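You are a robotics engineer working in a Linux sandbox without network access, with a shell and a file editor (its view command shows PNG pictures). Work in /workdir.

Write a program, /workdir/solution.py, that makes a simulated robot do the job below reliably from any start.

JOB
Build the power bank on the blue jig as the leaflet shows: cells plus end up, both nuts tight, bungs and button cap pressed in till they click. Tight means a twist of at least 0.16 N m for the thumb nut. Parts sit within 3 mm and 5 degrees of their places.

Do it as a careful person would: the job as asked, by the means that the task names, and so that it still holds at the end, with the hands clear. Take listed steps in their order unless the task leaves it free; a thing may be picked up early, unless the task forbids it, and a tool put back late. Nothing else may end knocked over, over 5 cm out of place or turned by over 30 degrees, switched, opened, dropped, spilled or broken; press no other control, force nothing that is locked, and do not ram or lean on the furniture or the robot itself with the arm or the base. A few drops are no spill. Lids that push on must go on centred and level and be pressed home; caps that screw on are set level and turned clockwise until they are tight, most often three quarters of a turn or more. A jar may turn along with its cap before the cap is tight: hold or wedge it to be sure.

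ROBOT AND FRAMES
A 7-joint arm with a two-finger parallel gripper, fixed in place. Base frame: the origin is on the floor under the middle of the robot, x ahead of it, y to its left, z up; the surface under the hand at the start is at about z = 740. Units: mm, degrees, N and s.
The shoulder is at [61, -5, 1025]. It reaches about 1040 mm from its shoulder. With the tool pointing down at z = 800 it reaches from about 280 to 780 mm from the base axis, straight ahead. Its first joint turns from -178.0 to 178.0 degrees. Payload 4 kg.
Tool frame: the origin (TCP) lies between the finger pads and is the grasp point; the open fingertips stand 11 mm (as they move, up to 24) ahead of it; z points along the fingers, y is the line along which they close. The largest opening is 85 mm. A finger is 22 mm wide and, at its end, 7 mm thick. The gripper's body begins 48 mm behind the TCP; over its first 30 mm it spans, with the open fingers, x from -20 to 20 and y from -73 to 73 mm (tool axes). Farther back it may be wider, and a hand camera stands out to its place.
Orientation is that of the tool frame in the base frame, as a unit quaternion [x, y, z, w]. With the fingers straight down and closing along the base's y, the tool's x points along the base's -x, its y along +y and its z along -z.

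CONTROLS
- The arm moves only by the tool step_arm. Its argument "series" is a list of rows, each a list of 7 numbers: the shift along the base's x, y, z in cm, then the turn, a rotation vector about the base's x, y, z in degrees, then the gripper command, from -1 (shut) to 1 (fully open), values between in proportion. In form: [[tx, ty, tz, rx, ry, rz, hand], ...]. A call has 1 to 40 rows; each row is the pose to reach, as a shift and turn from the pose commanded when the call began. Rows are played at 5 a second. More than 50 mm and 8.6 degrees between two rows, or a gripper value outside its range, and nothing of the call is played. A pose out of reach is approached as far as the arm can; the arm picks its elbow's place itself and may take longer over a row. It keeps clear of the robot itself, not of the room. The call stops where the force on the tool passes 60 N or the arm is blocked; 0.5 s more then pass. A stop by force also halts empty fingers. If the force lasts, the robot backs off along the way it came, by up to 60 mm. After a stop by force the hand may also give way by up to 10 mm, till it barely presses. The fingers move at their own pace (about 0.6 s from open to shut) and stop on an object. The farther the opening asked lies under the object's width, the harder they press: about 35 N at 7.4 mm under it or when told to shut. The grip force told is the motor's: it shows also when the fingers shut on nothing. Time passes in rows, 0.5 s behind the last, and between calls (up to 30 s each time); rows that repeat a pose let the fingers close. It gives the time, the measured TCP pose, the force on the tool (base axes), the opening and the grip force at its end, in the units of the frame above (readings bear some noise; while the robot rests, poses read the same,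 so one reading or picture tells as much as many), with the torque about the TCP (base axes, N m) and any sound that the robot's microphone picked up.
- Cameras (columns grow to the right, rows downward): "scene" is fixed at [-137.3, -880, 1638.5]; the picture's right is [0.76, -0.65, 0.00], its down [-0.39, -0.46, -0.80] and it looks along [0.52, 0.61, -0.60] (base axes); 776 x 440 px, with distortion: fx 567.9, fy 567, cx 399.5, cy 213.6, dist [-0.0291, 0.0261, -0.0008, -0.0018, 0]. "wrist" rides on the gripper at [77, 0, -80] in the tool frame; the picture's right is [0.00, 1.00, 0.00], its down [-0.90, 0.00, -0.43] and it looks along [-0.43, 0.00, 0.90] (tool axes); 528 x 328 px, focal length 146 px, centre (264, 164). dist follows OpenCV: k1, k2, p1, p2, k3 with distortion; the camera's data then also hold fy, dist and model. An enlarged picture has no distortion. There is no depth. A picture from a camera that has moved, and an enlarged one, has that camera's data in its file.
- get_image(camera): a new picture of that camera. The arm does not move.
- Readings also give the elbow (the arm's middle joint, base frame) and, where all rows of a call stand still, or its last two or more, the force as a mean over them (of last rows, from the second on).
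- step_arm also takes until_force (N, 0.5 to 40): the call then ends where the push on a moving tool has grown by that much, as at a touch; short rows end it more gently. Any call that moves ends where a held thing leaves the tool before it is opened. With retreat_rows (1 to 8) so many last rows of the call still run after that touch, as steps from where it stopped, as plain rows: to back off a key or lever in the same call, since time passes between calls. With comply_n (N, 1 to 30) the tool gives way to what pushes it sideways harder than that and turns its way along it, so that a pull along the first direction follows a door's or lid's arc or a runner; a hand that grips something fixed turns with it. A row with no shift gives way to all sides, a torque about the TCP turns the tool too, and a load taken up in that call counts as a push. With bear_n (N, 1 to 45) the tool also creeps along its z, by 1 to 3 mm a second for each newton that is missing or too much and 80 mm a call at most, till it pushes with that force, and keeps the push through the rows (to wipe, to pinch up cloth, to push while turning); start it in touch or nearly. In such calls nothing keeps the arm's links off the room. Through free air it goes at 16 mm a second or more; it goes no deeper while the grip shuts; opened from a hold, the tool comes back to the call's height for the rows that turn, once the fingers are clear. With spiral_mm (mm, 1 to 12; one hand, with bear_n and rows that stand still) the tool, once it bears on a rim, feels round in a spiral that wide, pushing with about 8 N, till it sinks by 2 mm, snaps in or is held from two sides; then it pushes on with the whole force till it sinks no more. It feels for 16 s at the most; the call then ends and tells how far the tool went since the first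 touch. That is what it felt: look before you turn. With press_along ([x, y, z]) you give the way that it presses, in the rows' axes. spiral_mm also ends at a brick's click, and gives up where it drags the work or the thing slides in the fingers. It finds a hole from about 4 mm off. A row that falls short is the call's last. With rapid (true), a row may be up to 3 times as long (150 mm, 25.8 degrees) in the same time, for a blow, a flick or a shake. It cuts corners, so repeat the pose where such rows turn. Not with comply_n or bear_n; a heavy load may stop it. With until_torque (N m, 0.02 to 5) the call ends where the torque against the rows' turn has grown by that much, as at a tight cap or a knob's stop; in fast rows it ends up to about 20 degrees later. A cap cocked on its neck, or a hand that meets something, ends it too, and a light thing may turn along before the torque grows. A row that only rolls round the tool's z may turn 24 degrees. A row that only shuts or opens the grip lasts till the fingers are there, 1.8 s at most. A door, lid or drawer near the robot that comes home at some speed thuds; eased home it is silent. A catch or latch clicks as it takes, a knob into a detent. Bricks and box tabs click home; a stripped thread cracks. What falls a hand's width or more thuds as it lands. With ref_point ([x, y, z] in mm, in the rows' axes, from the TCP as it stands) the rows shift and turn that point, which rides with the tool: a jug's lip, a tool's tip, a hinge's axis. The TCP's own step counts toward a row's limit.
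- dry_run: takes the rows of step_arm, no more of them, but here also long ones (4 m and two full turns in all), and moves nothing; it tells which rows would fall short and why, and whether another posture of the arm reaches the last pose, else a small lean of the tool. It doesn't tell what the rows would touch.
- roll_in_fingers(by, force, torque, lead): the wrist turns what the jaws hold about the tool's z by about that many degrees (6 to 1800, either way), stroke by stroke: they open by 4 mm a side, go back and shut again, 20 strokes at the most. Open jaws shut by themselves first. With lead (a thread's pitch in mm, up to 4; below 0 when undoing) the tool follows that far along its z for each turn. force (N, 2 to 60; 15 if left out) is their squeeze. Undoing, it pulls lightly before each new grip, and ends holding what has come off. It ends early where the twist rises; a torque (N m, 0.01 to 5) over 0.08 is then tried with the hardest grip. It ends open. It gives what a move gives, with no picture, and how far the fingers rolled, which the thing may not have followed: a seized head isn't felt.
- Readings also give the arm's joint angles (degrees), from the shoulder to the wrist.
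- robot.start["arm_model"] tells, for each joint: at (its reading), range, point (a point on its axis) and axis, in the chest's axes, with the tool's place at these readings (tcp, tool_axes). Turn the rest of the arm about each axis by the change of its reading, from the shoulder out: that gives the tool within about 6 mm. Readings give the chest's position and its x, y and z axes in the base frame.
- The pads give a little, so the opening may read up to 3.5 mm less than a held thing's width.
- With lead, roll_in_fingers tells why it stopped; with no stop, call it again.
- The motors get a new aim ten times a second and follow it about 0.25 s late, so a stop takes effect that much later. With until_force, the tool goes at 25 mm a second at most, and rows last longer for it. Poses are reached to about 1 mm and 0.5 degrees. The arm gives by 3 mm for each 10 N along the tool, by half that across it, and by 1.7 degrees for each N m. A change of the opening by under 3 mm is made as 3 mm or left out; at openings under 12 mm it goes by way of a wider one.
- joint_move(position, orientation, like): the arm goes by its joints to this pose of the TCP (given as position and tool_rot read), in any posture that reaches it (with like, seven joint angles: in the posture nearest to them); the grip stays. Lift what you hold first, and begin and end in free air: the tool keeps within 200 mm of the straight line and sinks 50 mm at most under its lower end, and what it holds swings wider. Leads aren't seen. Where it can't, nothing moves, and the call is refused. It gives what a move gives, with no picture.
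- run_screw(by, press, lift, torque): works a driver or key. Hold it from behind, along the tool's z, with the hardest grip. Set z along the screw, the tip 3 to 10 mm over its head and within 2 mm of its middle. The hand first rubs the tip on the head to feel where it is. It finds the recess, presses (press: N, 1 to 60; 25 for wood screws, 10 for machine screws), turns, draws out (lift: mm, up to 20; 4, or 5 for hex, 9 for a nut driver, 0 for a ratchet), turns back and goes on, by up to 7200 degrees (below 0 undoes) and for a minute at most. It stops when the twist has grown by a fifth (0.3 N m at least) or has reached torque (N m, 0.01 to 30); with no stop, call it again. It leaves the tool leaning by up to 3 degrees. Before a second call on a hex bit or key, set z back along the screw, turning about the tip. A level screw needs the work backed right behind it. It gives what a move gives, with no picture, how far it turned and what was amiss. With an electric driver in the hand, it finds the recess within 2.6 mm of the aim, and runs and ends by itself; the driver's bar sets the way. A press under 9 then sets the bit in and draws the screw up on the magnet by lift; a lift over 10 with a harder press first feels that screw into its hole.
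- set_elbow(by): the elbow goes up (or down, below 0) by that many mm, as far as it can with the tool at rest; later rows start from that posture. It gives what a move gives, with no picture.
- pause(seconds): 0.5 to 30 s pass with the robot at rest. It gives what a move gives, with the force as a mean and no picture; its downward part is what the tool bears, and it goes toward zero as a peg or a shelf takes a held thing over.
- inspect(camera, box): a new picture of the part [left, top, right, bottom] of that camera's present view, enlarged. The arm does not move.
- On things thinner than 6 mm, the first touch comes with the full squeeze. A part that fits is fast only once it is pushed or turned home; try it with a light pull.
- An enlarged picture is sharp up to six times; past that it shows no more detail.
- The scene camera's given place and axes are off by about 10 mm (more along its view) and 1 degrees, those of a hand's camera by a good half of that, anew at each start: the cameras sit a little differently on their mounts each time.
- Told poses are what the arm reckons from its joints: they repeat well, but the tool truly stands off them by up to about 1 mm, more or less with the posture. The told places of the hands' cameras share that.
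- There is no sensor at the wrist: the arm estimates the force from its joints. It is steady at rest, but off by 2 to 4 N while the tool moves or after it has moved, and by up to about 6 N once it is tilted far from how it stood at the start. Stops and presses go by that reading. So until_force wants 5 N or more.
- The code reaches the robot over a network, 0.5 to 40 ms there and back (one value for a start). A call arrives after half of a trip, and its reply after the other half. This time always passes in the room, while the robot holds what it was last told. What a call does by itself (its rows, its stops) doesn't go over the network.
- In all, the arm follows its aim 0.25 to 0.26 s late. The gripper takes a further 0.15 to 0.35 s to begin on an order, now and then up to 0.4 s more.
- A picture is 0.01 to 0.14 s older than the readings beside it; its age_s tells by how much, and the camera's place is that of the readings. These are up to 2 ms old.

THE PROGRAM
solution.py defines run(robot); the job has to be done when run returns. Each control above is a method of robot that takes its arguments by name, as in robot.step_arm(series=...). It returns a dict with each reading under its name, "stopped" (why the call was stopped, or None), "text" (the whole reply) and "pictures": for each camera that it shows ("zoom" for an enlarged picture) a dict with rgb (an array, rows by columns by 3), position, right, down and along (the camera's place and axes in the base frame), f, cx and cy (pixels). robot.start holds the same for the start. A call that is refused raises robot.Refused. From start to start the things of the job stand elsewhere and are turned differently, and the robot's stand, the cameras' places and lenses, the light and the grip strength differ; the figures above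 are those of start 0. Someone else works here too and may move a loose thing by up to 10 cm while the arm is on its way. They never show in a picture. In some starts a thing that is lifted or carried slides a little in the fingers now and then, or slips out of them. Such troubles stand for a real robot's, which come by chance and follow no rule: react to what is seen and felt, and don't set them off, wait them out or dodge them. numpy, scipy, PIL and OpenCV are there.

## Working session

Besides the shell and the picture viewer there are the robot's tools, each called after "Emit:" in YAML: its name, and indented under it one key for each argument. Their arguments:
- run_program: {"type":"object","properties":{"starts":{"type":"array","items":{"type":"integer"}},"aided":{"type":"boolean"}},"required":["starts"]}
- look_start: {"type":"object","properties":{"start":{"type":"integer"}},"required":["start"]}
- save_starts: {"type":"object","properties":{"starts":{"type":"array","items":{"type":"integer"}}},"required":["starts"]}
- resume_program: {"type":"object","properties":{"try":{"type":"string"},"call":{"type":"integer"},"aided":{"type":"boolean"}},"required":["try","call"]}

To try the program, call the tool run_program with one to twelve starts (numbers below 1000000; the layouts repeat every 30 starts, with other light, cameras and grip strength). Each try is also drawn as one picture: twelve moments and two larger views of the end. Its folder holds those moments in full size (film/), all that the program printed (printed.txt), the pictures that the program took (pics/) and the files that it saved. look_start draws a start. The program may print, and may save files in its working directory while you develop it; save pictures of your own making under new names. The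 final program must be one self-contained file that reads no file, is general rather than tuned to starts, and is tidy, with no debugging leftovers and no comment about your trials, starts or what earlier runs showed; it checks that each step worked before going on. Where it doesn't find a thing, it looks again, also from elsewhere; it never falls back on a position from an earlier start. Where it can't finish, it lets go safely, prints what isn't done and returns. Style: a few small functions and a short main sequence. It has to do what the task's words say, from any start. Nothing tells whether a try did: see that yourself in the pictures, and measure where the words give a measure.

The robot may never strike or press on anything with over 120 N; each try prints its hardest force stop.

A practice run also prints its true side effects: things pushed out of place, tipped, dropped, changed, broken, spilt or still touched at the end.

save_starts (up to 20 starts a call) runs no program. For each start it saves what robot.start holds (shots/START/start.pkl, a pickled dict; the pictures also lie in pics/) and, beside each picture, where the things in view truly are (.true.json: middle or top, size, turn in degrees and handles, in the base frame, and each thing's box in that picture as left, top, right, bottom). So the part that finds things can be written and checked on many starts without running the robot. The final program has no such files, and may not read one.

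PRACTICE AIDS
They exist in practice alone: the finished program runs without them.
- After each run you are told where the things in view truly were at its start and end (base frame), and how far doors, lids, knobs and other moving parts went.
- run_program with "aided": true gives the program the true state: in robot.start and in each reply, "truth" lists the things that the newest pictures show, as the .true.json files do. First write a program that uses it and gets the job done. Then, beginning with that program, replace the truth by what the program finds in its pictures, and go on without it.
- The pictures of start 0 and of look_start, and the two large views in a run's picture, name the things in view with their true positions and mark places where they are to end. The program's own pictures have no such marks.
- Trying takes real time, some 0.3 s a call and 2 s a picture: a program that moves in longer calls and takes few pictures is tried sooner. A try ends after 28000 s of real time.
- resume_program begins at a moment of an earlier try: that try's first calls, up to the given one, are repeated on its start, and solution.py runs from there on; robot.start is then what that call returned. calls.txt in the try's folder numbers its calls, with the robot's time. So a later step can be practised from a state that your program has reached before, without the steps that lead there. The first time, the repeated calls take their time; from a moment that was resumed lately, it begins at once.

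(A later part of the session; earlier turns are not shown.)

Emit:
run_program:
  starts: [0,1,2,3,4,5,6,7,8,9]

```text
start 0: the program ran to its end; ended at 66 s after 40 calls; force stops 0; side effects: none; picture: runs/011_start0/film.png
truly, at the start (base frame, mm): cell cradle middle [664.0, 197.0, 800.0], turned 82.0 degrees; round cell middle [382.0, 340.0, 772.0], turned -86.0 degrees; round cell middle [500.0, 301.0, 780.0], turned -44.0 degrees; round cell middle [415.0, 104.0, 772.0], turned -63.0 degrees; round cell middle [707.0, 442.0, 772.0], turned 127.0 degrees; round cell middle [611.0, 250.0, 772.0], turned 109.0 degrees; round cell middle [648.0, 33.0, 772.0], turned 83.0 degrees; brass pillar middle [681.0, 88.0, 763.0], turned -151.0 degrees; nylon spacer middle [453.0, -226.0, 744.0], turned 102.0 degrees; brass pillar middle [550.0, 344.0, 771.0], turned 15.0 degrees; nylon spacer middle [473.0, -243.0, 746.0], turned -87.0 degrees; contact bar middle [523.0, -220.0, 760.0], turned -90.0 degrees; booster board middle [588.0, -220.0, 762.0], turned -90.0 degrees; case sleeve middle [755.0, 313.0, 785.0], turned -90.0 degrees; port lid middle [653.0, -220.0, 760.0], turned -90.0 degrees; thumb nut middle [750.0, -232.0, 746.0], turned 7.0 degrees
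truly, at the end (base frame, mm): cell cradle middle [664.0, 197.0, 800.0], turned 82.0 degrees; round cell middle [382.0, 340.0, 772.0], turned -86.0 degrees; round cell middle [500.0, 301.0, 780.0], turned -44.0 degrees; round cell middle [415.0, 104.0, 772.0], turned -63.0 degrees; round cell middle [707.0, 442.0, 772.0], turned 127.0 degrees; round cell middle [611.0, 250.0, 772.0], turned 109.0 degrees; round cell middle [648.0, 33.0, 772.0], turned 83.0 degrees; brass pillar middle [681.0, 88.0, 763.0], turned -151.0 degrees; nylon spacer middle [453.0, -226.0, 744.0], turned 102.0 degrees; brass pillar middle [550.0, 344.0, 771.0], turned 15.0 degrees; nylon spacer middle [473.0, -243.0, 746.0], turned -87.0 degrees; contact bar middle [523.0, -220.0, 760.0], turned -90.0 degrees; booster board middle [588.0, -220.0, 762.0], turned -90.0 degrees; case sleeve middle [755.0, 313.0, 785.0], turned -90.0 degrees; port lid middle [653.0, -220.0, 760.0], turned -90.0 degrees; thumb nut middle [750.0, -232.0, 746.0], turned 7.0 degrees
real time 63 calls 41 pics 21

start 1: the program ran to its end; ended at 65 s after 40 calls; force stops 0; side effects: none; picture: runs/011_start1/film.png
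truly, at the start (base frame, mm): cell cradle middle [595.0, 326.0, 800.0], turned -69.0 degrees; round cell middle [324.0, 345.0, 772.0], turned 18.0 degrees; round cell middle [401.0, 237.0, 780.0], turned -54.0 degrees; round cell middle [541.0, 196.0, 772.0], turned -17.0 degrees; round cell middle [741.0, 426.0, 772.0], turned 172.0 degrees; round cell middle [450.0, 224.0, 780.0], turned 96.0 degrees; round cell middle [633.0, 42.0, 772.0], turned 130.0 degrees; brass pillar middle [456.0, 73.0, 763.0], turned 29.0 degrees; nylon spacer middle [375.0, -290.0, 744.0], turned -144.0 degrees; brass pillar middle [523.0, 437.0, 763.0], turned -101.0 degrees; nylon spacer middle [444.0, -437.0, 744.0], turned 73.0 degrees; contact bar middle [459.0, -154.0, 760.0], turned -89.0 degrees; booster board middle [524.0, -152.0, 762.0], turned -89.0 degrees; case sleeve middle [750.0, 245.0, 785.0], turned -104.0 degrees; port lid middle [589.0, -151.0, 760.0], turned -89.0 degrees; thumb nut middle [429.0, -267.0, 754.0], turned -120.0 degrees
truly, at the end (base frame, mm): cell cradle middle [595.0, 326.0, 800.0], turned -69.0 degrees; round cell middle [324.0, 345.0, 772.0], turned 18.0 degrees; round cell middle [401.0, 237.0, 780.0], turned -54.0 degrees; round cell middle [541.0, 196.0, 772.0], turned -17.0 degrees; round cell middle [450.0, 224.0, 780.0], turned 96.0 degrees; round cell middle [633.0, 42.0, 772.0], turned 130.0 degrees; brass pillar middle [456.0, 73.0, 763.0], turned 29.0 degrees; nylon spacer middle [375.0, -290.0, 744.0], turned -144.0 degrees; brass pillar middle [523.0, 437.0, 763.0], turned -101.0 degrees; nylon spacer middle [444.0, -437.0, 744.0], turned 73.0 degrees; contact bar middle [459.0, -154.0, 760.0], turned -89.0 degrees; booster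 board middle [524.0, -152.0, 762.0], turned -89.0 degrees; case sleeve middle [750.0, 245.0, 785.0], turned -104.0 degrees; port lid middle [589.0, -151.0, 760.0], turned -89.0 degrees; thumb nut middle [429.0, -267.0, 754.0], turned -120.0 degrees; thumb nut middle [685.0, -20.0, 746.0], turned 71.0 degrees
real time 57 calls 41 pics 21

start 2: the program ran to its end; ended at 66 s after 40 calls; force stops 0; side effects: none; picture: runs/011_start2/film.png
truly, at the start (base frame, mm): cell cradle middle [565.0, 562.0, 800.0], turned -24.0 degrees; round cell middle [410.0, 442.0, 772.0], turned 140.0 degrees; round cell middle [511.0, 380.0, 780.0], turned -40.0 degrees; round cell middle [328.0, 186.0, 772.0], turned 6.0 degrees; round cell middle [561.0, 430.0, 780.0], turned 60.0 degrees; round cell middle [561.0, 380.0, 780.0], turned 110.0 degrees; round cell middle [742.0, 184.0, 772.0], turned -113.0 degrees; brass pillar middle [664.0, 51.0, 763.0], turned 77.0 degrees; nylon spacer middle [472.0, -276.0, 746.0], turned 96.0 degrees; nylon spacer middle [751.0, -352.0, 744.0], turned -160.0 degrees; contact bar middle [523.0, -120.0, 760.0], turned -90.0 degrees; booster board middle [588.0, -120.0, 762.0], turned -90.0 degrees; case sleeve middle [698.0, 391.0, 785.0], turned -99.0 degrees; port lid middle [653.0, -120.0, 760.0], turned -90.0 degrees; thumb nut middle [440.0, -18.0, 746.0], turned 83.0 degrees; thumb nut middle [702.0, -307.0, 751.0], turned 158.0 degrees
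truly, at the end (base frame, mm): cell cradle middle [565.0, 562.0, 800.0], turned -24.0 degrees; round cell middle [410.0, 442.0, 772.0], turned 140.0 degrees; round cell middle [511.0, 380.0, 780.0], turned -40.0 degrees; round cell middle [328.0, 186.0, 772.0], turned 6.0 degrees; round cell middle [561.0, 430.0, 780.0], turned 60.0 degrees; round cell middle [561.0, 380.0, 780.0], turned 110.0 degrees; round cell middle [742.0, 184.0, 772.0], turned -113.0 degrees; brass pillar middle [664.0, 51.0, 763.0], turned 77.0 degrees; nylon spacer middle [472.0, -276.0, 746.0], turned 96.0 degrees; nylon spacer middle [751.0, -352.0, 744.0], turned -160.0 degrees; contact bar middle [523.0, -120.0, 760.0], turned -90.0 degrees; booster board middle [588.0, -120.0, 762.0], turned -90.0 degrees; case sleeve middle [698.0, 391.0, 785.0], turned -99.0 degrees; port lid middle [653.0, -120.0, 760.0], turned -90.0 degrees; thumb nut middle [440.0, -18.0, 746.0], turned 83.0 degrees; thumb nut middle [702.0, -307.0, 751.0], turned 158.0 degrees
real time 62 calls 41 pics 21

start 3: the program ran to its end; ended at 65 s after 40 calls; force stops 0; side effects: none; picture: runs/011_start3/film.png
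truly, at the start (base frame, mm): cell cradle middle [667.0, 333.0, 800.0], turned -91.0 degrees; round cell middle [316.0, 323.0, 772.0], turned 70.0 degrees; round cell middle [469.0, 432.0, 772.0], turned -148.0 degrees; round cell middle [412.0, 244.0, 772.0], turned -54.0 degrees; round cell middle [427.0, 397.0, 772.0], turned -92.0 degrees; round cell middle [569.0, 360.0, 780.0], turned 116.0 degrees; round cell middle [638.0, 182.0, 772.0], turned -113.0 degrees; brass pillar middle [421.0, 44.0, 763.0], turned 81.0 degrees; nylon spacer middle [420.0, -304.0, 744.0], turned -118.0 degrees; brass pillar middle [437.0, 158.0, 763.0], turned 63.0 degrees; nylon spacer middle [434.0, -343.0, 744.0], turned -89.0 degrees; contact bar middle [523.0, -120.0, 760.0], turned -90.0 degrees; booster board middle [588.0, -120.0, 762.0], turned -90.0 degrees; case sleeve middle [700.0, 479.0, 785.0], turned 8.0 degrees; port lid middle [653.0, -120.0, 760.0], turned -90.0 degrees; thumb nut middle [616.0, -362.0, 746.0], turned -1.0 degrees
truly, at the end (base frame, mm): cell cradle middle [667.0, 333.0, 800.0], turned -91.0 degrees; round cell middle [316.0, 323.0, 772.0], turned 70.0 degrees; round cell middle [469.0, 432.0, 772.0], turned -148.0 degrees; round cell middle [412.0, 244.0, 772.0], turned -54.0 degrees; round cell middle [427.0, 397.0, 772.0], turned -92.0 degrees; round cell middle [569.0, 360.0, 780.0], turned 116.0 degrees; round cell middle [638.0, 182.0, 772.0], turned -113.0 degrees; brass pillar middle [421.0, 44.0, 763.0], turned 81.0 degrees; nylon spacer middle [420.0, -304.0, 744.0], turned -118.0 degrees; brass pillar middle [437.0, 158.0, 763.0], turned 63.0 degrees; nylon spacer middle [434.0, -343.0, 744.0], turned -89.0 degrees; contact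 bar middle [523.0, -120.0, 760.0], turned -90.0 degrees; booster board middle [588.0, -120.0, 762.0], turned -90.0 degrees; case sleeve middle [700.0, 479.0, 785.0], turned 8.0 degrees; port lid middle [653.0, -120.0, 760.0], turned -90.0 degrees; thumb nut middle [616.0, -362.0, 746.0], turned -1.0 degrees
real time 57 calls 41 pics 21

start 4: the program ran to its end; ended at 66 s after 40 calls; force stops 0; side effects: none; picture: runs/011_start4/film.png
truly, at the start (base frame, mm): cell cradle middle [428.0, 481.0, 800.0], turned 93.0 degrees; round cell middle [416.0, 328.0, 772.0], turned -154.0 degrees; round cell middle [450.0, 279.0, 772.0], turned 113.0 degrees; round cell middle [390.0, 48.0, 772.0], turned -147.0 degrees; round cell middle [566.0, 448.0, 772.0], turned 54.0 degrees; round cell middle [610.0, 268.0, 772.0], turned 37.0 degrees; round cell middle [656.0, 67.0, 772.0], turned -82.0 degrees; brass pillar middle [451.0, 84.0, 763.0], turned -166.0 degrees; nylon spacer middle [400.0, -288.0, 744.0], turned -28.0 degrees; brass pillar middle [635.0, 16.0, 763.0], turned -38.0 degrees; nylon spacer middle [495.0, -274.0, 752.0], turned -114.0 degrees; contact bar middle [523.0, -169.0, 760.0], turned -90.0 degrees; booster board middle [588.0, -170.0, 762.0], turned -90.0 degrees; case sleeve middle [678.0, 300.0, 785.0], turned 85.0 degrees; port lid middle [653.0, -170.0, 760.0], turned -90.0 degrees; thumb nut middle [752.0, -177.0, 746.0], turned -122.0 degrees
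truly, at the end (base frame, mm): cell cradle middle [428.0, 481.0, 800.0], turned 93.0 degrees; round cell middle [416.0, 328.0, 772.0], turned -154.0 degrees; round cell middle [450.0, 279.0, 772.0], turned 113.0 degrees; round cell middle [390.0, 48.0, 772.0], turned -147.0 degrees; round cell middle [566.0, 448.0, 772.0], turned 54.0 degrees; round cell middle [610.0, 268.0, 772.0], turned 37.0 degrees; round cell middle [656.0, 67.0, 772.0], turned -82.0 degrees; brass pillar middle [451.0, 84.0, 763.0], turned -166.0 degrees; nylon spacer middle [400.0, -288.0, 744.0], turned -28.0 degrees; brass pillar middle [635.0, 16.0, 763.0], turned -38.0 degrees; nylon spacer middle [495.0, -274.0, 752.0], turned -114.0 degrees; contact bar middle [523.0, -169.0, 760.0], turned -90.0 degrees; booster board middle [588.0, -170.0, 762.0], turned -90.0 degrees; case sleeve middle [678.0, 300.0, 785.0], turned 85.0 degrees; port lid middle [653.0, -170.0, 760.0], turned -90.0 degrees; thumb nut middle [752.0, -177.0, 746.0], turned -122.0 degrees
real time 61 calls 41 pics 21

start 5: the program ran to its end; ended at 65 s after 40 calls; force stops 0; side effects: none; picture: runs/011_start5/film.png
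truly, at the start (base frame, mm): cell cradle middle [664.0, 210.0, 800.0], turned -28.0 degrees; round cell middle [556.0, 402.0, 772.0], turned 49.0 degrees; round cell middle [430.0, 269.0, 780.0], turned -49.0 degrees; round cell middle [422.0, 219.0, 780.0], turned 1.0 degrees; round cell middle [678.0, 422.0, 772.0], turned 144.0 degrees; round cell middle [479.0, 261.0, 780.0], turned 101.0 degrees; round cell middle [715.0, -12.0, 772.0], turned -114.0 degrees; brass pillar middle [408.0, 384.0, 763.0], turned -166.0 degrees; nylon spacer middle [625.0, -358.0, 752.0], turned -33.0 degrees; brass pillar middle [566.0, 367.0, 763.0], turned -171.0 degrees; contact bar middle [528.0, -208.0, 760.0], turned -89.0 degrees; booster board middle [593.0, -207.0, 762.0], turned -89.0 degrees; case sleeve middle [828.0, 360.0, 785.0], turned -131.0 degrees; port lid middle [658.0, -206.0, 760.0], turned -89.0 degrees; thumb nut middle [636.0, -63.0, 746.0], turned 52.0 degrees; thumb nut middle [699.0, -318.0, 754.0], turned -56.0 degrees
truly, at the end (base frame, mm): cell cradle middle [664.0, 210.0, 800.0], turned -28.0 degrees; round cell middle [556.0, 402.0, 772.0], turned 49.0 degrees; round cell middle [430.0, 269.0, 780.0], turned -49.0 degrees; round cell middle [422.0, 219.0, 780.0], turned 1.0 degrees; round cell middle [678.0, 422.0, 772.0], turned 144.0 degrees; round cell middle [479.0, 261.0, 780.0], turned 101.0 degrees; round cell middle [715.0, -12.0, 772.0], turned -114.0 degrees; brass pillar middle [408.0, 384.0, 763.0], turned -166.0 degrees; nylon spacer middle [625.0, -358.0, 752.0], turned -33.0 degrees; brass pillar middle [566.0, 367.0, 763.0], turned -171.0 degrees; contact bar middle [528.0, -208.0, 760.0], turned -89.0 degrees; booster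 board middle [593.0, -207.0, 762.0], turned -89.0 degrees; case sleeve middle [828.0, 360.0, 785.0], turned -131.0 degrees; port lid middle [658.0, -206.0, 760.0], turned -89.0 degrees; thumb nut middle [636.0, -63.0, 746.0], turned 52.0 degrees; thumb nut middle [699.0, -318.0, 754.0], turned -56.0 degrees
real time 60 calls 41 pics 21

start 6: the program ran to its end; ended at 65 s after 40 calls; force stops 0; side effects: none; picture: runs/011_start6/film.png
truly, at the start (base frame, mm): cell cradle middle [684.0, 199.0, 800.0], turned -174.0 degrees; round cell middle [378.0, 441.0, 772.0], turned 87.0 degrees; round cell middle [353.0, 252.0, 772.0], turned 41.0 degrees; round cell middle [421.0, 330.0, 772.0], turned -102.0 degrees; round cell middle [699.0, 530.0, 772.0], turned -56.0 degrees; round cell middle [465.0, 322.0, 772.0], turned 89.0 degrees; round cell middle [682.0, 109.0, 772.0], turned 180.0 degrees; brass pillar middle [422.0, 166.0, 763.0], turned -92.0 degrees; nylon spacer middle [482.0, -147.0, 744.0], turned 51.0 degrees; brass pillar middle [805.0, 463.0, 763.0], turned -44.0 degrees; contact bar middle [557.0, -146.0, 760.0], turned -94.0 degrees; booster board middle [622.0, -150.0, 762.0], turned -94.0 degrees; case sleeve middle [640.0, 376.0, 785.0], turned -109.0 degrees; port lid middle [687.0, -154.0, 760.0], turned -94.0 degrees; thumb nut middle [412.0, -89.0, 746.0], turned -111.0 degrees; thumb nut middle [624.0, 19.0, 746.0], turned -20.0 degrees
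truly, at the end (base frame, mm): cell cradle middle [684.0, 199.0, 800.0], turned -174.0 degrees; round cell middle [378.0, 441.0, 772.0], turned 87.0 degrees; round cell middle [353.0, 252.0, 772.0], turned 41.0 degrees; round cell middle [421.0, 330.0, 772.0], turned -102.0 degrees; round cell middle [699.0, 530.0, 772.0], turned -56.0 degrees; round cell middle [465.0, 322.0, 772.0], turned 89.0 degrees; round cell middle [682.0, 109.0, 772.0], turned 180.0 degrees; brass pillar middle [422.0, 166.0, 763.0], turned -92.0 degrees; nylon spacer middle [482.0, -147.0, 744.0], turned 51.0 degrees; brass pillar middle [805.0, 463.0, 763.0], turned -44.0 degrees; contact bar middle [557.0, -146.0, 760.0], turned -94.0 degrees; booster board middle [622.0, -150.0, 762.0], turned -94.0 degrees; case sleeve middle [640.0, 376.0, 785.0], turned -109.0 degrees; port lid middle [687.0, -154.0, 760.0], turned -94.0 degrees; thumb nut middle [412.0, -89.0, 746.0], turned -111.0 degrees; thumb nut middle [624.0, 19.0, 746.0], turned -20.0 degrees
real time 62 calls 41 pics 21

start 7: the program ran to its end; ended at 64 s after 40 calls; force stops 0; side effects: none; picture: runs/011_start7/film.png
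truly, at the start (base frame, mm): cell cradle middle [682.0, 270.0, 800.0], turned 12.0 degrees; round cell middle [350.0, 265.0, 772.0], turned 52.0 degrees; round cell middle [469.0, 218.0, 772.0], turned -136.0 degrees; round cell middle [622.0, 438.0, 772.0], turned -109.0 degrees; round cell middle [631.0, 351.0, 772.0], turned -10.0 degrees; round cell middle [715.0, 83.0, 772.0], turned -161.0 degrees; brass pillar middle [376.0, 327.0, 763.0], turned -129.0 degrees; nylon spacer middle [364.0, -83.0, 746.0], turned 105.0 degrees; brass pillar middle [667.0, 21.0, 763.0], turned -160.0 degrees; nylon spacer middle [697.0, -9.0, 744.0], turned -104.0 degrees; contact bar middle [432.0, -150.0, 760.0], turned -76.0 degrees; booster board middle [495.0, -135.0, 762.0], turned -76.0 degrees; case sleeve middle [723.0, 412.0, 785.0], turned -106.0 degrees; port lid middle [558.0, -119.0, 760.0], turned -76.0 degrees; thumb nut middle [690.0, -187.0, 746.0], turned -100.0 degrees; thumb nut middle [847.0, -264.0, 746.0], turned -17.0 degrees
truly, at the end (base frame, mm): cell cradle middle [682.0, 270.0, 800.0], turned 12.0 degrees; round cell middle [345.0, 395.0, 772.0], turned 119.0 degrees; round cell middle [350.0, 265.0, 772.0], turned 52.0 degrees; round cell middle [469.0, 218.0, 772.0], turned -136.0 degrees; round cell middle [622.0, 438.0, 772.0], turned -109.0 degrees; round cell middle [631.0, 351.0, 772.0], turned -10.0 degrees; round cell middle [715.0, 83.0, 772.0], turned -161.0 degrees; brass pillar middle [376.0, 327.0, 763.0], turned -129.0 degrees; nylon spacer middle [364.0, -83.0, 746.0], turned 105.0 degrees; brass pillar middle [667.0, 21.0, 763.0], turned -160.0 degrees; nylon spacer middle [697.0, -9.0, 744.0], turned -104.0 degrees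; contact bar middle [432.0, -150.0, 760.0], turned -76.0 degrees; booster board middle [495.0, -135.0, 762.0], turned -76.0 degrees; case sleeve middle [723.0, 412.0, 785.0], turned -106.0 degrees; port lid middle [558.0, -119.0, 760.0], turned -76.0 degrees; thumb nut middle [690.0, -187.0, 746.0], turned -100.0 degrees
real time 58 calls 41 pics 21

start 8: the program ran to its end; ended at 65 s after 40 calls; force stops 0; side effects: none; picture: runs/011_start8/film.png
truly, at the start (base frame, mm): cell cradle middle [666.0, 458.0, 800.0], turned -73.0 degrees; round cell middle [383.0, 439.0, 772.0], turned 170.0 degrees; round cell middle [316.0, 422.0, 772.0], turned -49.0 degrees; round cell middle [511.0, 430.0, 780.0], turned 10.0 degrees; round cell middle [430.0, 597.0, 772.0], turned 63.0 degrees; round cell middle [596.0, 479.0, 772.0], turned -21.0 degrees; round cell middle [682.0, 304.0, 772.0], turned -5.0 degrees; brass pillar middle [385.0, 177.0, 763.0], turned 163.0 degrees; nylon spacer middle [345.0, 1.0, 744.0], turned -173.0 degrees; brass pillar middle [439.0, 476.0, 763.0], turned 38.0 degrees; nylon spacer middle [392.0, -201.0, 744.0], turned -18.0 degrees; contact bar middle [523.0, -20.0, 760.0], turned -90.0 degrees; booster board middle [588.0, -20.0, 762.0], turned -90.0 degrees; case sleeve middle [802.0, 568.0, 785.0], turned 39.0 degrees; port lid middle [653.0, -20.0, 760.0], turned -90.0 degrees; thumb nut middle [625.0, 255.0, 746.0], turned -158.0 degrees
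truly, at the end (base frame, mm): cell cradle middle [666.0, 458.0, 800.0], turned -73.0 degrees; round cell middle [383.0, 439.0, 772.0], turned 170.0 degrees; round cell middle [316.0, 422.0, 772.0], turned -49.0 degrees; round cell middle [511.0, 430.0, 780.0], turned 10.0 degrees; round cell middle [596.0, 479.0, 772.0], turned -21.0 degrees; round cell middle [682.0, 304.0, 772.0], turned -5.0 degrees; brass pillar middle [385.0, 177.0, 763.0], turned 163.0 degrees; nylon spacer middle [345.0, 1.0, 744.0], turned -173.0 degrees; brass pillar middle [439.0, 476.0, 763.0], turned 38.0 degrees; nylon spacer middle [392.0, -201.0, 744.0], turned -18.0 degrees; contact bar middle [523.0, -20.0, 760.0], turned -90.0 degrees; booster board middle [588.0, -20.0, 762.0], turned -90.0 degrees; case sleeve middle [802.0, 568.0, 785.0], turned 39.0 degrees; port lid middle [653.0, -20.0, 760.0], turned -90.0 degrees; thumb nut middle [625.0, 255.0, 746.0], turned -158.0 degrees; thumb nut middle [771.0, -88.0, 746.0], turned -65.0 degrees
real time 62 calls 41 pics 21

start 9: the program ran to its end; ended at 65 s after 40 calls; force stops 0; side effects: none; picture: runs/011_start9/film.png
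truly, at the start (base frame, mm): cell cradle middle [703.0, 99.0, 800.0], turned 106.0 degrees; round cell middle [458.0, 486.0, 772.0], turned 124.0 degrees; round cell middle [335.0, 371.0, 772.0], turned -143.0 degrees; round cell middle [452.0, 343.0, 772.0], turned 3.0 degrees; round cell middle [638.0, 508.0, 772.0], turned 166.0 degrees; round cell middle [572.0, 389.0, 780.0], turned 115.0 degrees; round cell middle [734.0, 249.0, 772.0], turned 26.0 degrees; brass pillar middle [434.0, 104.0, 763.0], turned 37.0 degrees; nylon spacer middle [434.0, -253.0, 744.0], turned -29.0 degrees; brass pillar middle [441.0, 193.0, 763.0], turned 73.0 degrees; nylon spacer middle [335.0, -92.0, 744.0], turned 77.0 degrees; contact bar middle [523.0, -120.0, 760.0], turned -90.0 degrees; booster board middle [588.0, -120.0, 762.0], turned -90.0 degrees; case sleeve middle [813.0, 409.0, 785.0], turned -160.0 degrees; port lid middle [653.0, -120.0, 760.0], turned -90.0 degrees; thumb nut middle [785.0, -255.0, 746.0], turned -144.0 degrees
truly, at the end (base frame, mm): cell cradle middle [703.0, 99.0, 800.0], turned 106.0 degrees; round cell middle [458.0, 486.0, 772.0], turned 124.0 degrees; round cell middle [335.0, 371.0, 772.0], turned -143.0 degrees; round cell middle [452.0, 343.0, 772.0], turned 3.0 degrees; round cell middle [638.0, 508.0, 772.0], turned 166.0 degrees; round cell middle [572.0, 389.0, 780.0], turned 115.0 degrees; round cell middle [734.0, 249.0, 772.0], turned 26.0 degrees; brass pillar middle [434.0, 104.0, 763.0], turned 37.0 degrees; nylon spacer middle [434.0, -253.0, 744.0], turned -29.0 degrees; brass pillar middle [441.0, 193.0, 763.0], turned 73.0 degrees; nylon spacer middle [335.0, -92.0, 744.0], turned 77.0 degrees; contact bar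 middle [523.0, -120.0, 760.0], turned -90.0 degrees; booster board middle [588.0, -120.0, 762.0], turned -90.0 degrees; case sleeve middle [813.0, 409.0, 785.0], turned -160.0 degrees; port lid middle [653.0, -120.0, 760.0], turned -90.0 degrees; dust bung middle [364.0, -273.0, 746.0], turned 163.0 degrees
real time 59 calls 41 pics 21
```

Emit:
run_program:
  starts: [10,11,12,13,14,15,16,17,18,19]

```text
start 10: the program ran to its end; ended at 66 s after 40 calls; force stops 0; side effects: none; picture: runs/012_start10/film.png
truly, at the start (base frame, mm): cell cradle middle [653.0, 296.0, 800.0], turned -95.0 degrees; round cell middle [292.0, 490.0, 772.0], turned 111.0 degrees; round cell middle [372.0, 338.0, 772.0], turned -78.0 degrees; round cell middle [511.0, 380.0, 780.0], turned 10.0 degrees; round cell middle [659.0, 578.0, 772.0], turned -11.0 degrees; round cell middle [561.0, 430.0, 780.0], turned 110.0 degrees; round cell middle [716.0, 314.0, 772.0], turned 90.0 degrees; brass pillar middle [348.0, 229.0, 763.0], turned 47.0 degrees; nylon spacer middle [765.0, -47.0, 744.0], turned 166.0 degrees; brass pillar middle [453.0, 413.0, 763.0], turned 108.0 degrees; nylon spacer middle [396.0, 130.0, 744.0], turned 178.0 degrees; contact bar middle [523.0, -70.0, 760.0], turned -90.0 degrees; booster board middle [588.0, -70.0, 762.0], turned -90.0 degrees; case sleeve middle [755.0, 527.0, 785.0], turned 57.0 degrees; port lid middle [653.0, -70.0, 760.0], turned -90.0 degrees; thumb nut middle [830.0, -121.0, 746.0], turned 137.0 degrees
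truly, at the end (base frame, mm): cell cradle middle [653.0, 296.0, 800.0], turned -95.0 degrees; round cell middle [292.0, 490.0, 772.0], turned 111.0 degrees; round cell middle [372.0, 338.0, 772.0], turned -78.0 degrees; round cell middle [511.0, 380.0, 780.0], turned 10.0 degrees; round cell middle [659.0, 578.0, 772.0], turned -11.0 degrees; round cell middle [561.0, 430.0, 780.0], turned 110.0 degrees; round cell middle [716.0, 314.0, 772.0], turned 90.0 degrees; brass pillar middle [348.0, 229.0, 763.0], turned 47.0 degrees; nylon spacer middle [765.0, -47.0, 744.0], turned 166.0 degrees; brass pillar middle [453.0, 413.0, 763.0], turned 108.0 degrees; nylon spacer middle [396.0, 130.0, 744.0], turned 178.0 degrees; contact bar middle [523.0, -70.0, 760.0], turned -90.0 degrees; booster board middle [588.0, -70.0, 762.0], turned -90.0 degrees; case sleeve middle [755.0, 527.0, 785.0], turned 57.0 degrees; port lid middle [653.0, -70.0, 760.0], turned -90.0 degrees; thumb nut middle [830.0, -121.0, 746.0], turned 137.0 degrees
real time 55 calls 41 pics 21

start 11: the program ran to its end; ended at 65 s after 40 calls; force stops 0; side effects: none; picture: runs/012_start11/film.png
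truly, at the start (base frame, mm): cell cradle middle [344.0, 346.0, 800.0], turned 60.0 degrees; round cell middle [630.0, 493.0, 772.0], turned -82.0 degrees; round cell middle [511.0, 480.0, 780.0], turned -40.0 degrees; round cell middle [457.0, 250.0, 772.0], turned 25.0 degrees; round cell middle [535.0, 625.0, 772.0], turned -152.0 degrees; round cell middle [561.0, 480.0, 780.0], turned 110.0 degrees; round cell middle [688.0, 225.0, 772.0], turned -61.0 degrees; brass pillar middle [418.0, 184.0, 763.0], turned -162.0 degrees; nylon spacer middle [730.0, -80.0, 744.0], turned 79.0 degrees; brass pillar middle [461.0, 328.0, 763.0], turned 115.0 degrees; nylon spacer middle [742.0, -282.0, 744.0], turned 30.0 degrees; contact bar middle [523.0, -20.0, 760.0], turned -90.0 degrees; booster board middle [588.0, -20.0, 762.0], turned -90.0 degrees; case sleeve middle [695.0, 533.0, 785.0], turned 98.0 degrees; port lid middle [653.0, -20.0, 760.0], turned -90.0 degrees; thumb nut middle [775.0, -51.0, 746.0], turned -77.0 degrees
truly, at the end (base frame, mm): cell cradle middle [344.0, 346.0, 800.0], turned 60.0 degrees; round cell middle [630.0, 493.0, 772.0], turned -82.0 degrees; round cell middle [511.0, 480.0, 780.0], turned -40.0 degrees; round cell middle [457.0, 250.0, 772.0], turned 25.0 degrees; round cell middle [535.0, 625.0, 772.0], turned -152.0 degrees; round cell middle [561.0, 480.0, 780.0], turned 110.0 degrees; brass pillar middle [418.0, 184.0, 763.0], turned -162.0 degrees; nylon spacer middle [730.0, -80.0, 744.0], turned 79.0 degrees; brass pillar middle [461.0, 328.0, 763.0], turned 115.0 degrees; nylon spacer middle [742.0, -282.0, 744.0], turned 30.0 degrees; contact bar middle [523.0, -20.0, 760.0], turned -90.0 degrees; booster board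 middle [588.0, -20.0, 762.0], turned -90.0 degrees; case sleeve middle [695.0, 533.0, 785.0], turned 98.0 degrees; port lid middle [653.0, -20.0, 760.0], turned -90.0 degrees; thumb nut middle [775.0, -51.0, 746.0], turned -77.0 degrees; thumb nut middle [688.0, -158.0, 754.0], turned -67.0 degrees
real time 53 calls 41 pics 21

start 12: the program ran to its end; ended at 64 s after 40 calls; force stops 0; side effects: none; picture: runs/012_start12/film.png
truly, at the start (base frame, mm): cell cradle middle [458.0, 553.0, 800.0], turned 149.0 degrees; round cell middle [428.0, 432.0, 772.0], turned 48.0 degrees; round cell middle [524.0, 382.0, 780.0], turned -42.0 degrees; round cell middle [469.0, 201.0, 772.0], turned -146.0 degrees; round cell middle [803.0, 427.0, 772.0], turned -83.0 degrees; round cell middle [574.0, 380.0, 780.0], turned 108.0 degrees; round cell middle [728.0, 261.0, 772.0], turned -93.0 degrees; brass pillar middle [603.0, 103.0, 763.0], turned 7.0 degrees; nylon spacer middle [785.0, -305.0, 744.0], turned -127.0 degrees; brass pillar middle [646.0, 463.0, 763.0], turned 155.0 degrees; nylon spacer middle [344.0, -122.0, 744.0], turned -127.0 degrees; contact bar middle [523.0, -120.0, 760.0], turned -90.0 degrees; booster board middle [588.0, -120.0, 762.0], turned -90.0 degrees; case sleeve middle [683.0, 139.0, 785.0], turned 123.0 degrees; port lid middle [653.0, -120.0, 760.0], turned -90.0 degrees; thumb nut middle [415.0, 85.0, 746.0], turned -52.0 degrees
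truly, at the end (base frame, mm): cell cradle middle [458.0, 553.0, 800.0], turned 149.0 degrees; round cell middle [428.0, 432.0, 772.0], turned 48.0 degrees; round cell middle [524.0, 382.0, 780.0], turned -42.0 degrees; round cell middle [469.0, 201.0, 772.0], turned -146.0 degrees; round cell middle [574.0, 380.0, 780.0], turned 108.0 degrees; brass pillar middle [603.0, 103.0, 763.0], turned 7.0 degrees; nylon spacer middle [785.0, -305.0, 744.0], turned -127.0 degrees; brass pillar middle [646.0, 463.0, 763.0], turned 155.0 degrees; nylon spacer middle [344.0, -122.0, 744.0], turned -127.0 degrees; contact bar middle [523.0, -120.0, 760.0], turned -90.0 degrees; booster board middle [588.0, -120.0, 762.0], turned -90.0 degrees; case sleeve middle [683.0, 139.0, 785.0], turned 123.0 degrees; port lid middle [653.0, -120.0, 760.0], turned -90.0 degrees; thumb nut middle [415.0, 85.0, 746.0], turned -52.0 degrees; thumb nut middle [662.0, -281.0, 754.0], turned -150.0 degrees; dust bung middle [423.0, -81.0, 746.0], turned 69.0 degrees
real time 55 calls 41 pics 21

start 13: the program ran to its end; ended at 65 s after 40 calls; force stops 0; side effects: none; picture: runs/012_start13/film.png
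truly, at the start (base frame, mm): cell cradle middle [728.0, 218.0, 800.0], turned 56.0 degrees; round cell middle [451.0, 521.0, 772.0], turned 62.0 degrees; round cell middle [383.0, 304.0, 772.0], turned 116.0 degrees; round cell middle [380.0, 254.0, 772.0], turned 123.0 degrees; round cell middle [668.0, 596.0, 772.0], turned -16.0 degrees; round cell middle [561.0, 430.0, 780.0], turned 110.0 degrees; round cell middle [638.0, 295.0, 772.0], turned 11.0 degrees; brass pillar middle [485.0, 73.0, 763.0], turned 10.0 degrees; nylon spacer middle [444.0, -231.0, 744.0], turned -176.0 degrees; brass pillar middle [646.0, 439.0, 763.0], turned 53.0 degrees; nylon spacer middle [407.0, 31.0, 744.0], turned 138.0 degrees; contact bar middle [558.0, -75.0, 760.0], turned -92.0 degrees; booster board middle [623.0, -78.0, 762.0], turned -92.0 degrees; case sleeve middle [788.0, 509.0, 785.0], turned -151.0 degrees; port lid middle [688.0, -81.0, 760.0], turned -92.0 degrees; thumb nut middle [786.0, -118.0, 746.0], turned -179.0 degrees
truly, at the end (base frame, mm): cell cradle middle [728.0, 218.0, 800.0], turned 56.0 degrees; round cell middle [451.0, 521.0, 772.0], turned 62.0 degrees; round cell middle [383.0, 304.0, 772.0], turned 116.0 degrees; round cell middle [380.0, 254.0, 772.0], turned 123.0 degrees; round cell middle [668.0, 596.0, 772.0], turned -16.0 degrees; round cell middle [561.0, 430.0, 780.0], turned 110.0 degrees; round cell middle [638.0, 295.0, 772.0], turned 11.0 degrees; brass pillar middle [485.0, 73.0, 763.0], turned 10.0 degrees; nylon spacer middle [444.0, -231.0, 744.0], turned -176.0 degrees; brass pillar middle [646.0, 439.0, 763.0], turned 53.0 degrees; nylon spacer middle [407.0, 31.0, 744.0], turned 138.0 degrees; contact bar middle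 [558.0, -75.0, 760.0], turned -92.0 degrees; booster board middle [623.0, -78.0, 762.0], turned -92.0 degrees; case sleeve middle [788.0, 509.0, 785.0], turned -151.0 degrees; port lid middle [688.0, -81.0, 760.0], turned -92.0 degrees; thumb nut middle [740.0, -21.0, 751.0], turned -61.0 degrees
real time 48 calls 41 pics 21

start 14: the program ran to its end; ended at 65 s after 40 calls; force stops 0; side effects: none; picture: runs/012_start14/film.png
truly, at the start (base frame, mm): cell cradle middle [712.0, 105.0, 800.0], turned -81.0 degrees; round cell middle [498.0, 515.0, 772.0], turned 84.0 degrees; round cell middle [413.0, 399.0, 772.0], turned 60.0 degrees; round cell middle [511.0, 330.0, 780.0], turned 10.0 degrees; round cell middle [631.0, 486.0, 772.0], turned -88.0 degrees; round cell middle [742.0, 259.0, 772.0], turned 77.0 degrees; round cell middle [672.0, 324.0, 772.0], turned -27.0 degrees; brass pillar middle [654.0, 372.0, 763.0], turned 52.0 degrees; nylon spacer middle [630.0, -398.0, 744.0], turned -100.0 degrees; brass pillar middle [455.0, 212.0, 763.0], turned -23.0 degrees; nylon spacer middle [418.0, -19.0, 744.0], turned 173.0 degrees; contact bar middle [532.0, -114.0, 760.0], turned -85.0 degrees; booster board middle [597.0, -108.0, 762.0], turned -85.0 degrees; case sleeve middle [754.0, 410.0, 785.0], turned -68.0 degrees; port lid middle [661.0, -103.0, 760.0], turned -85.0 degrees; thumb nut middle [721.0, -390.0, 746.0], turned 148.0 degrees
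truly, at the end (base frame, mm): cell cradle middle [712.0, 105.0, 800.0], turned -81.0 degrees; round cell middle [498.0, 515.0, 772.0], turned 84.0 degrees; round cell middle [413.0, 399.0, 772.0], turned 60.0 degrees; round cell middle [511.0, 330.0, 780.0], turned 10.0 degrees; round cell middle [631.0, 486.0, 772.0], turned -88.0 degrees; round cell middle [742.0, 259.0, 772.0], turned 77.0 degrees; round cell middle [672.0, 324.0, 772.0], turned -27.0 degrees; brass pillar middle [654.0, 372.0, 763.0], turned 52.0 degrees; nylon spacer middle [630.0, -398.0, 744.0], turned -100.0 degrees; brass pillar middle [455.0, 212.0, 763.0], turned -23.0 degrees; nylon spacer middle [418.0, -19.0, 744.0], turned 173.0 degrees; contact bar middle [532.0, -114.0, 760.0], turned -85.0 degrees; booster board middle [597.0, -108.0, 762.0], turned -85.0 degrees; case sleeve middle [754.0, 410.0, 785.0], turned -68.0 degrees; port lid middle [661.0, -103.0, 760.0], turned -85.0 degrees; thumb nut middle [721.0, -390.0, 746.0], turned 148.0 degrees
real time 51 calls 41 pics 21

start 15: the program ran to its end; ended at 65 s after 40 calls; force stops 0; side effects: none; picture: runs/012_start15/film.png
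truly, at the start (base frame, mm): cell cradle middle [645.0, 287.0, 800.0], turned 99.0 degrees; round cell middle [548.0, 584.0, 772.0], turned 6.0 degrees; round cell middle [385.0, 348.0, 772.0], turned -135.0 degrees; round cell middle [393.0, 296.0, 772.0], turned -51.0 degrees; round cell middle [721.0, 559.0, 772.0], turned -66.0 degrees; round cell middle [570.0, 422.0, 780.0], turned 109.0 degrees; round cell middle [697.0, 112.0, 772.0], turned -179.0 degrees; brass pillar middle [750.0, 269.0, 763.0], turned -66.0 degrees; nylon spacer middle [344.0, 118.0, 744.0], turned 125.0 degrees; brass pillar middle [378.0, 441.0, 763.0], turned -144.0 degrees; contact bar middle [523.0, -70.0, 760.0], turned -90.0 degrees; booster board middle [588.0, -70.0, 762.0], turned -90.0 degrees; case sleeve middle [753.0, 481.0, 785.0], turned -166.0 degrees; port lid middle [653.0, -70.0, 760.0], turned -90.0 degrees; thumb nut middle [374.0, -213.0, 746.0], turned -162.0 degrees; thumb nut middle [532.0, -329.0, 746.0], turned -74.0 degrees
truly, at the end (base frame, mm): cell cradle middle [645.0, 287.0, 800.0], turned 99.0 degrees; round cell middle [385.0, 348.0, 772.0], turned -135.0 degrees; round cell middle [393.0, 296.0, 772.0], turned -51.0 degrees; round cell middle [570.0, 422.0, 780.0], turned 109.0 degrees; round cell middle [697.0, 112.0, 772.0], turned -179.0 degrees; nylon spacer middle [344.0, 118.0, 744.0], turned 125.0 degrees; brass pillar middle [378.0, 441.0, 763.0], turned -144.0 degrees; contact bar middle [523.0, -70.0, 760.0], turned -90.0 degrees; booster board middle [588.0, -70.0, 762.0], turned -90.0 degrees; case sleeve middle [753.0, 481.0, 785.0], turned -166.0 degrees; port lid middle [653.0, -70.0, 760.0], turned -90.0 degrees; thumb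 nut middle [374.0, -213.0, 746.0], turned -162.0 degrees; thumb nut middle [532.0, -329.0, 746.0], turned -74.0 degrees; dust bung middle [486.0, -191.0, 754.0], turned -171.0 degrees; dust bung middle [664.0, -247.0, 754.0], turned 57.0 degrees; button cap middle [631.0, -180.0, 756.0], turned -104.0 degrees
real time 56 calls 41 pics 21

start 16: the program ran to its end; ended at 67 s after 40 calls; force stops 0; side effects: none; picture: runs/012_start16/film.png
truly, at the start (base frame, mm): cell cradle middle [637.0, 93.0, 800.0], turned 106.0 degrees; round cell middle [381.0, 498.0, 772.0], turned 53.0 degrees; round cell middle [366.0, 386.0, 772.0], turned 140.0 degrees; round cell middle [471.0, 282.0, 772.0], turned 8.0 degrees; round cell middle [509.0, 473.0, 772.0], turned -133.0 degrees; round cell middle [601.0, 363.0, 780.0], turned 116.0 degrees; round cell middle [738.0, 130.0, 772.0], turned 56.0 degrees; brass pillar middle [421.0, 389.0, 763.0], turned 69.0 degrees; brass pillar middle [556.0, 507.0, 763.0], turned 164.0 degrees; nylon spacer middle [287.0, 6.0, 744.0], turned -22.0 degrees; contact bar middle [523.0, -120.0, 760.0], turned -90.0 degrees; booster board middle [588.0, -120.0, 762.0], turned -90.0 degrees; case sleeve middle [719.0, 401.0, 785.0], turned -84.0 degrees; port lid middle [653.0, -120.0, 760.0], turned -90.0 degrees; thumb nut middle [415.0, -260.0, 746.0], turned -80.0 degrees; thumb nut middle [826.0, -294.0, 746.0], turned 76.0 degrees
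truly, at the end (base frame, mm): cell cradle middle [637.0, 93.0, 800.0], turned 106.0 degrees; round cell middle [381.0, 498.0, 772.0], turned 53.0 degrees; round cell middle [366.0, 386.0, 772.0], turned 140.0 degrees; round cell middle [471.0, 282.0, 772.0], turned 8.0 degrees; round cell middle [509.0, 473.0, 772.0], turned -133.0 degrees; round cell middle [601.0, 363.0, 780.0], turned 116.0 degrees; round cell middle [738.0, 130.0, 772.0], turned 56.0 degrees; brass pillar middle [421.0, 389.0, 763.0], turned 69.0 degrees; nylon spacer middle [624.0, -262.0, 752.0], turned -20.0 degrees; brass pillar middle [556.0, 507.0, 763.0], turned 164.0 degrees; nylon spacer middle [287.0, 6.0, 744.0], turned -22.0 degrees; contact bar middle [523.0, -120.0, 760.0], turned -90.0 degrees; booster board middle [588.0, -120.0, 762.0], turned -90.0 degrees; case sleeve middle [719.0, 401.0, 785.0], turned -84.0 degrees; port lid middle [653.0, -120.0, 760.0], turned -90.0 degrees; thumb nut middle [415.0, -260.0, 746.0], turned -80.0 degrees
real time 53 calls 41 pics 21

start 17: the program ran to its end; ended at 66 s after 40 calls; force stops 0; side effects: none; picture: runs/012_start17/film.png
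truly, at the start (base frame, mm): cell cradle middle [646.0, 48.0, 800.0], turned 103.0 degrees; round cell middle [378.0, 219.0, 772.0], turned -86.0 degrees; round cell middle [437.0, 279.0, 772.0], turned -106.0 degrees; round cell middle [423.0, 66.0, 772.0], turned 134.0 degrees; round cell middle [468.0, 392.0, 772.0], turned -102.0 degrees; round cell middle [561.0, 280.0, 780.0], turned 110.0 degrees; round cell middle [758.0, 58.0, 772.0], turned -150.0 degrees; brass pillar middle [689.0, -68.0, 763.0], turned 83.0 degrees; nylon spacer middle [421.0, -126.0, 744.0], turned -165.0 degrees; brass pillar middle [635.0, 262.0, 763.0], turned 146.0 degrees; nylon spacer middle [403.0, -96.0, 744.0], turned 164.0 degrees; contact bar middle [523.0, -220.0, 760.0], turned -90.0 degrees; booster board middle [588.0, -220.0, 762.0], turned -90.0 degrees; case sleeve middle [781.0, 386.0, 785.0], turned -129.0 degrees; port lid middle [653.0, -220.0, 760.0], turned -90.0 degrees; thumb nut middle [725.0, -206.0, 746.0], turned -57.0 degrees
truly, at the end (base frame, mm): cell cradle middle [646.0, 48.0, 800.0], turned 103.0 degrees; round cell middle [378.0, 219.0, 772.0], turned -86.0 degrees; round cell middle [437.0, 279.0, 772.0], turned -106.0 degrees; round cell middle [423.0, 66.0, 772.0], turned 134.0 degrees; round cell middle [468.0, 392.0, 772.0], turned -102.0 degrees; round cell middle [561.0, 280.0, 780.0], turned 110.0 degrees; round cell middle [758.0, 58.0, 772.0], turned -150.0 degrees; brass pillar middle [689.0, -68.0, 763.0], turned 83.0 degrees; nylon spacer middle [421.0, -126.0, 744.0], turned -165.0 degrees; brass pillar middle [635.0, 262.0, 763.0], turned 146.0 degrees; nylon spacer middle [403.0, -96.0, 744.0], turned 164.0 degrees;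 contact bar middle [523.0, -220.0, 760.0], turned -90.0 degrees; booster board middle [588.0, -220.0, 762.0], turned -90.0 degrees; case sleeve middle [781.0, 386.0, 785.0], turned -129.0 degrees; port lid middle [653.0, -220.0, 760.0], turned -90.0 degrees; thumb nut middle [725.0, -206.0, 746.0], turned -57.0 degrees
real time 52 calls 41 pics 21

start 18: the program crashed; ended at 39 s after 26 calls; force stops 0; side effects: none; picture: runs/012_start18/film.png
truly, at the start (base frame, mm): cell cradle middle [704.0, -12.0, 800.0], turned -142.0 degrees; round cell middle [477.0, 295.0, 772.0], turned 55.0 degrees; round cell middle [526.0, 173.0, 780.0], turned -40.0 degrees; round cell middle [411.0, -93.0, 772.0], turned 8.0 degrees; round cell middle [816.0, 218.0, 772.0], turned 148.0 degrees; round cell middle [577.0, 122.0, 780.0], turned -68.0 degrees; round cell middle [566.0, 23.0, 772.0], turned -118.0 degrees; brass pillar middle [402.0, 8.0, 763.0], turned -79.0 degrees; nylon spacer middle [416.0, -257.0, 744.0], turned 78.0 degrees; nylon spacer middle [594.0, -517.0, 752.0], turned -56.0 degrees; contact bar middle [473.0, -336.0, 760.0], turned -92.0 degrees; booster board middle [538.0, -338.0, 762.0], turned -92.0 degrees; case sleeve middle [696.0, 167.0, 785.0], turned 144.0 degrees; port lid middle [603.0, -340.0, 760.0], turned -92.0 degrees; thumb nut middle [652.0, -143.0, 746.0], turned 11.0 degrees; thumb nut middle [632.0, -461.0, 754.0], turned 56.0 degrees
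truly, at the end (base frame, mm): cell cradle middle [704.0, -12.0, 800.0], turned -142.0 degrees; round cell middle [477.0, 295.0, 772.0], turned 55.0 degrees; round cell middle [526.0, 173.0, 780.0], turned -40.0 degrees; round cell middle [411.0, -93.0, 772.0], turned 8.0 degrees; round cell middle [816.0, 218.0, 772.0], turned 148.0 degrees; round cell middle [577.0, 122.0, 780.0], turned -68.0 degrees; round cell middle [566.0, 23.0, 772.0], turned -118.0 degrees; brass pillar middle [402.0, 8.0, 763.0], turned -79.0 degrees; nylon spacer middle [416.0, -257.0, 744.0], turned 78.0 degrees; nylon spacer middle [594.0, -517.0, 752.0], turned -56.0 degrees; contact bar middle [473.0, -336.0, 760.0], turned -92.0 degrees; booster board middle [538.0, -338.0, 762.0], turned -92.0 degrees; case sleeve middle [696.0, 167.0, 785.0], turned 144.0 degrees; port lid middle [603.0, -340.0, 760.0], turned -92.0 degrees; thumb nut middle [652.0, -143.0, 746.0], turned 11.0 degrees; thumb nut middle [632.0, -461.0, 754.0], turned 56.0 degrees
real time 31 calls 27 pics 14
Traceback (most recent call last):
  File "solution.py", line 12, in run
    arm.travel(T,900)
    ~~~~~~~~~~^^^^^^^
  File "/workdir/core.py", line 197, in travel
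    raise Trouble("the arm was stopped on its way: " + str(self.reply["stopped"]))
core.Trouble: the arm was stopped on its way: stopped in row 9: the arm was blocked (hand on something outside); the commanded pose is now the measured one

start 19: the program ran to its end; ended at 66 s after 40 calls; force stops 0; side effects: none; picture: runs/012_start19/film.png
truly, at the start (base frame, mm): cell cradle middle [751.0, 135.0, 800.0], turned -172.0 degrees; round cell middle [407.0, 400.0, 772.0], turned -38.0 degrees; round cell middle [477.0, 216.0, 772.0], turned -108.0 degrees; round cell middle [495.0, 62.0, 772.0], turned 120.0 degrees; round cell middle [527.0, 474.0, 772.0], turned -172.0 degrees; round cell middle [628.0, 339.0, 780.0], turned 107.0 degrees; round cell middle [685.0, -22.0, 772.0], turned 26.0 degrees; brass pillar middle [691.0, 68.0, 763.0], turned 98.0 degrees; nylon spacer middle [787.0, -339.0, 744.0], turned -14.0 degrees; brass pillar middle [539.0, 39.0, 763.0], turned 83.0 degrees; nylon spacer middle [487.0, -106.0, 744.0], turned 82.0 degrees; contact bar middle [573.0, -170.0, 760.0], turned -90.0 degrees; booster board middle [638.0, -170.0, 762.0], turned -90.0 degrees; case sleeve middle [846.0, 378.0, 785.0], turned -179.0 degrees; port lid middle [703.0, -170.0, 760.0], turned -90.0 degrees; thumb nut middle [371.0, -207.0, 746.0], turned -163.0 degrees
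truly, at the end (base frame, mm): cell cradle middle [751.0, 135.0, 800.0], turned -172.0 degrees; round cell middle [407.0, 400.0, 772.0], turned -38.0 degrees; round cell middle [477.0, 216.0, 772.0], turned -108.0 degrees; round cell middle [495.0, 62.0, 772.0], turned 120.0 degrees; round cell middle [527.0, 474.0, 772.0], turned -172.0 degrees; round cell middle [685.0, -22.0, 772.0], turned 26.0 degrees; brass pillar middle [691.0, 68.0, 763.0], turned 98.0 degrees; nylon spacer middle [787.0, -339.0, 744.0], turned -14.0 degrees; brass pillar middle [539.0, 39.0, 763.0], turned 83.0 degrees; nylon spacer middle [487.0, -106.0, 744.0], turned 82.0 degrees; contact bar middle [573.0, -170.0, 760.0], turned -90.0 degrees; booster board middle [638.0, -170.0, 762.0], turned -90.0 degrees; case sleeve middle [846.0, 378.0, 785.0], turned -179.0 degrees; port lid middle [703.0, -170.0, 760.0], turned -90.0 degrees; thumb nut middle [371.0, -207.0, 746.0], turned -163.0 degrees; thumb nut middle [778.0, -241.0, 746.0], turned -1.0 degrees
real time 51 calls 41 pics 21
```

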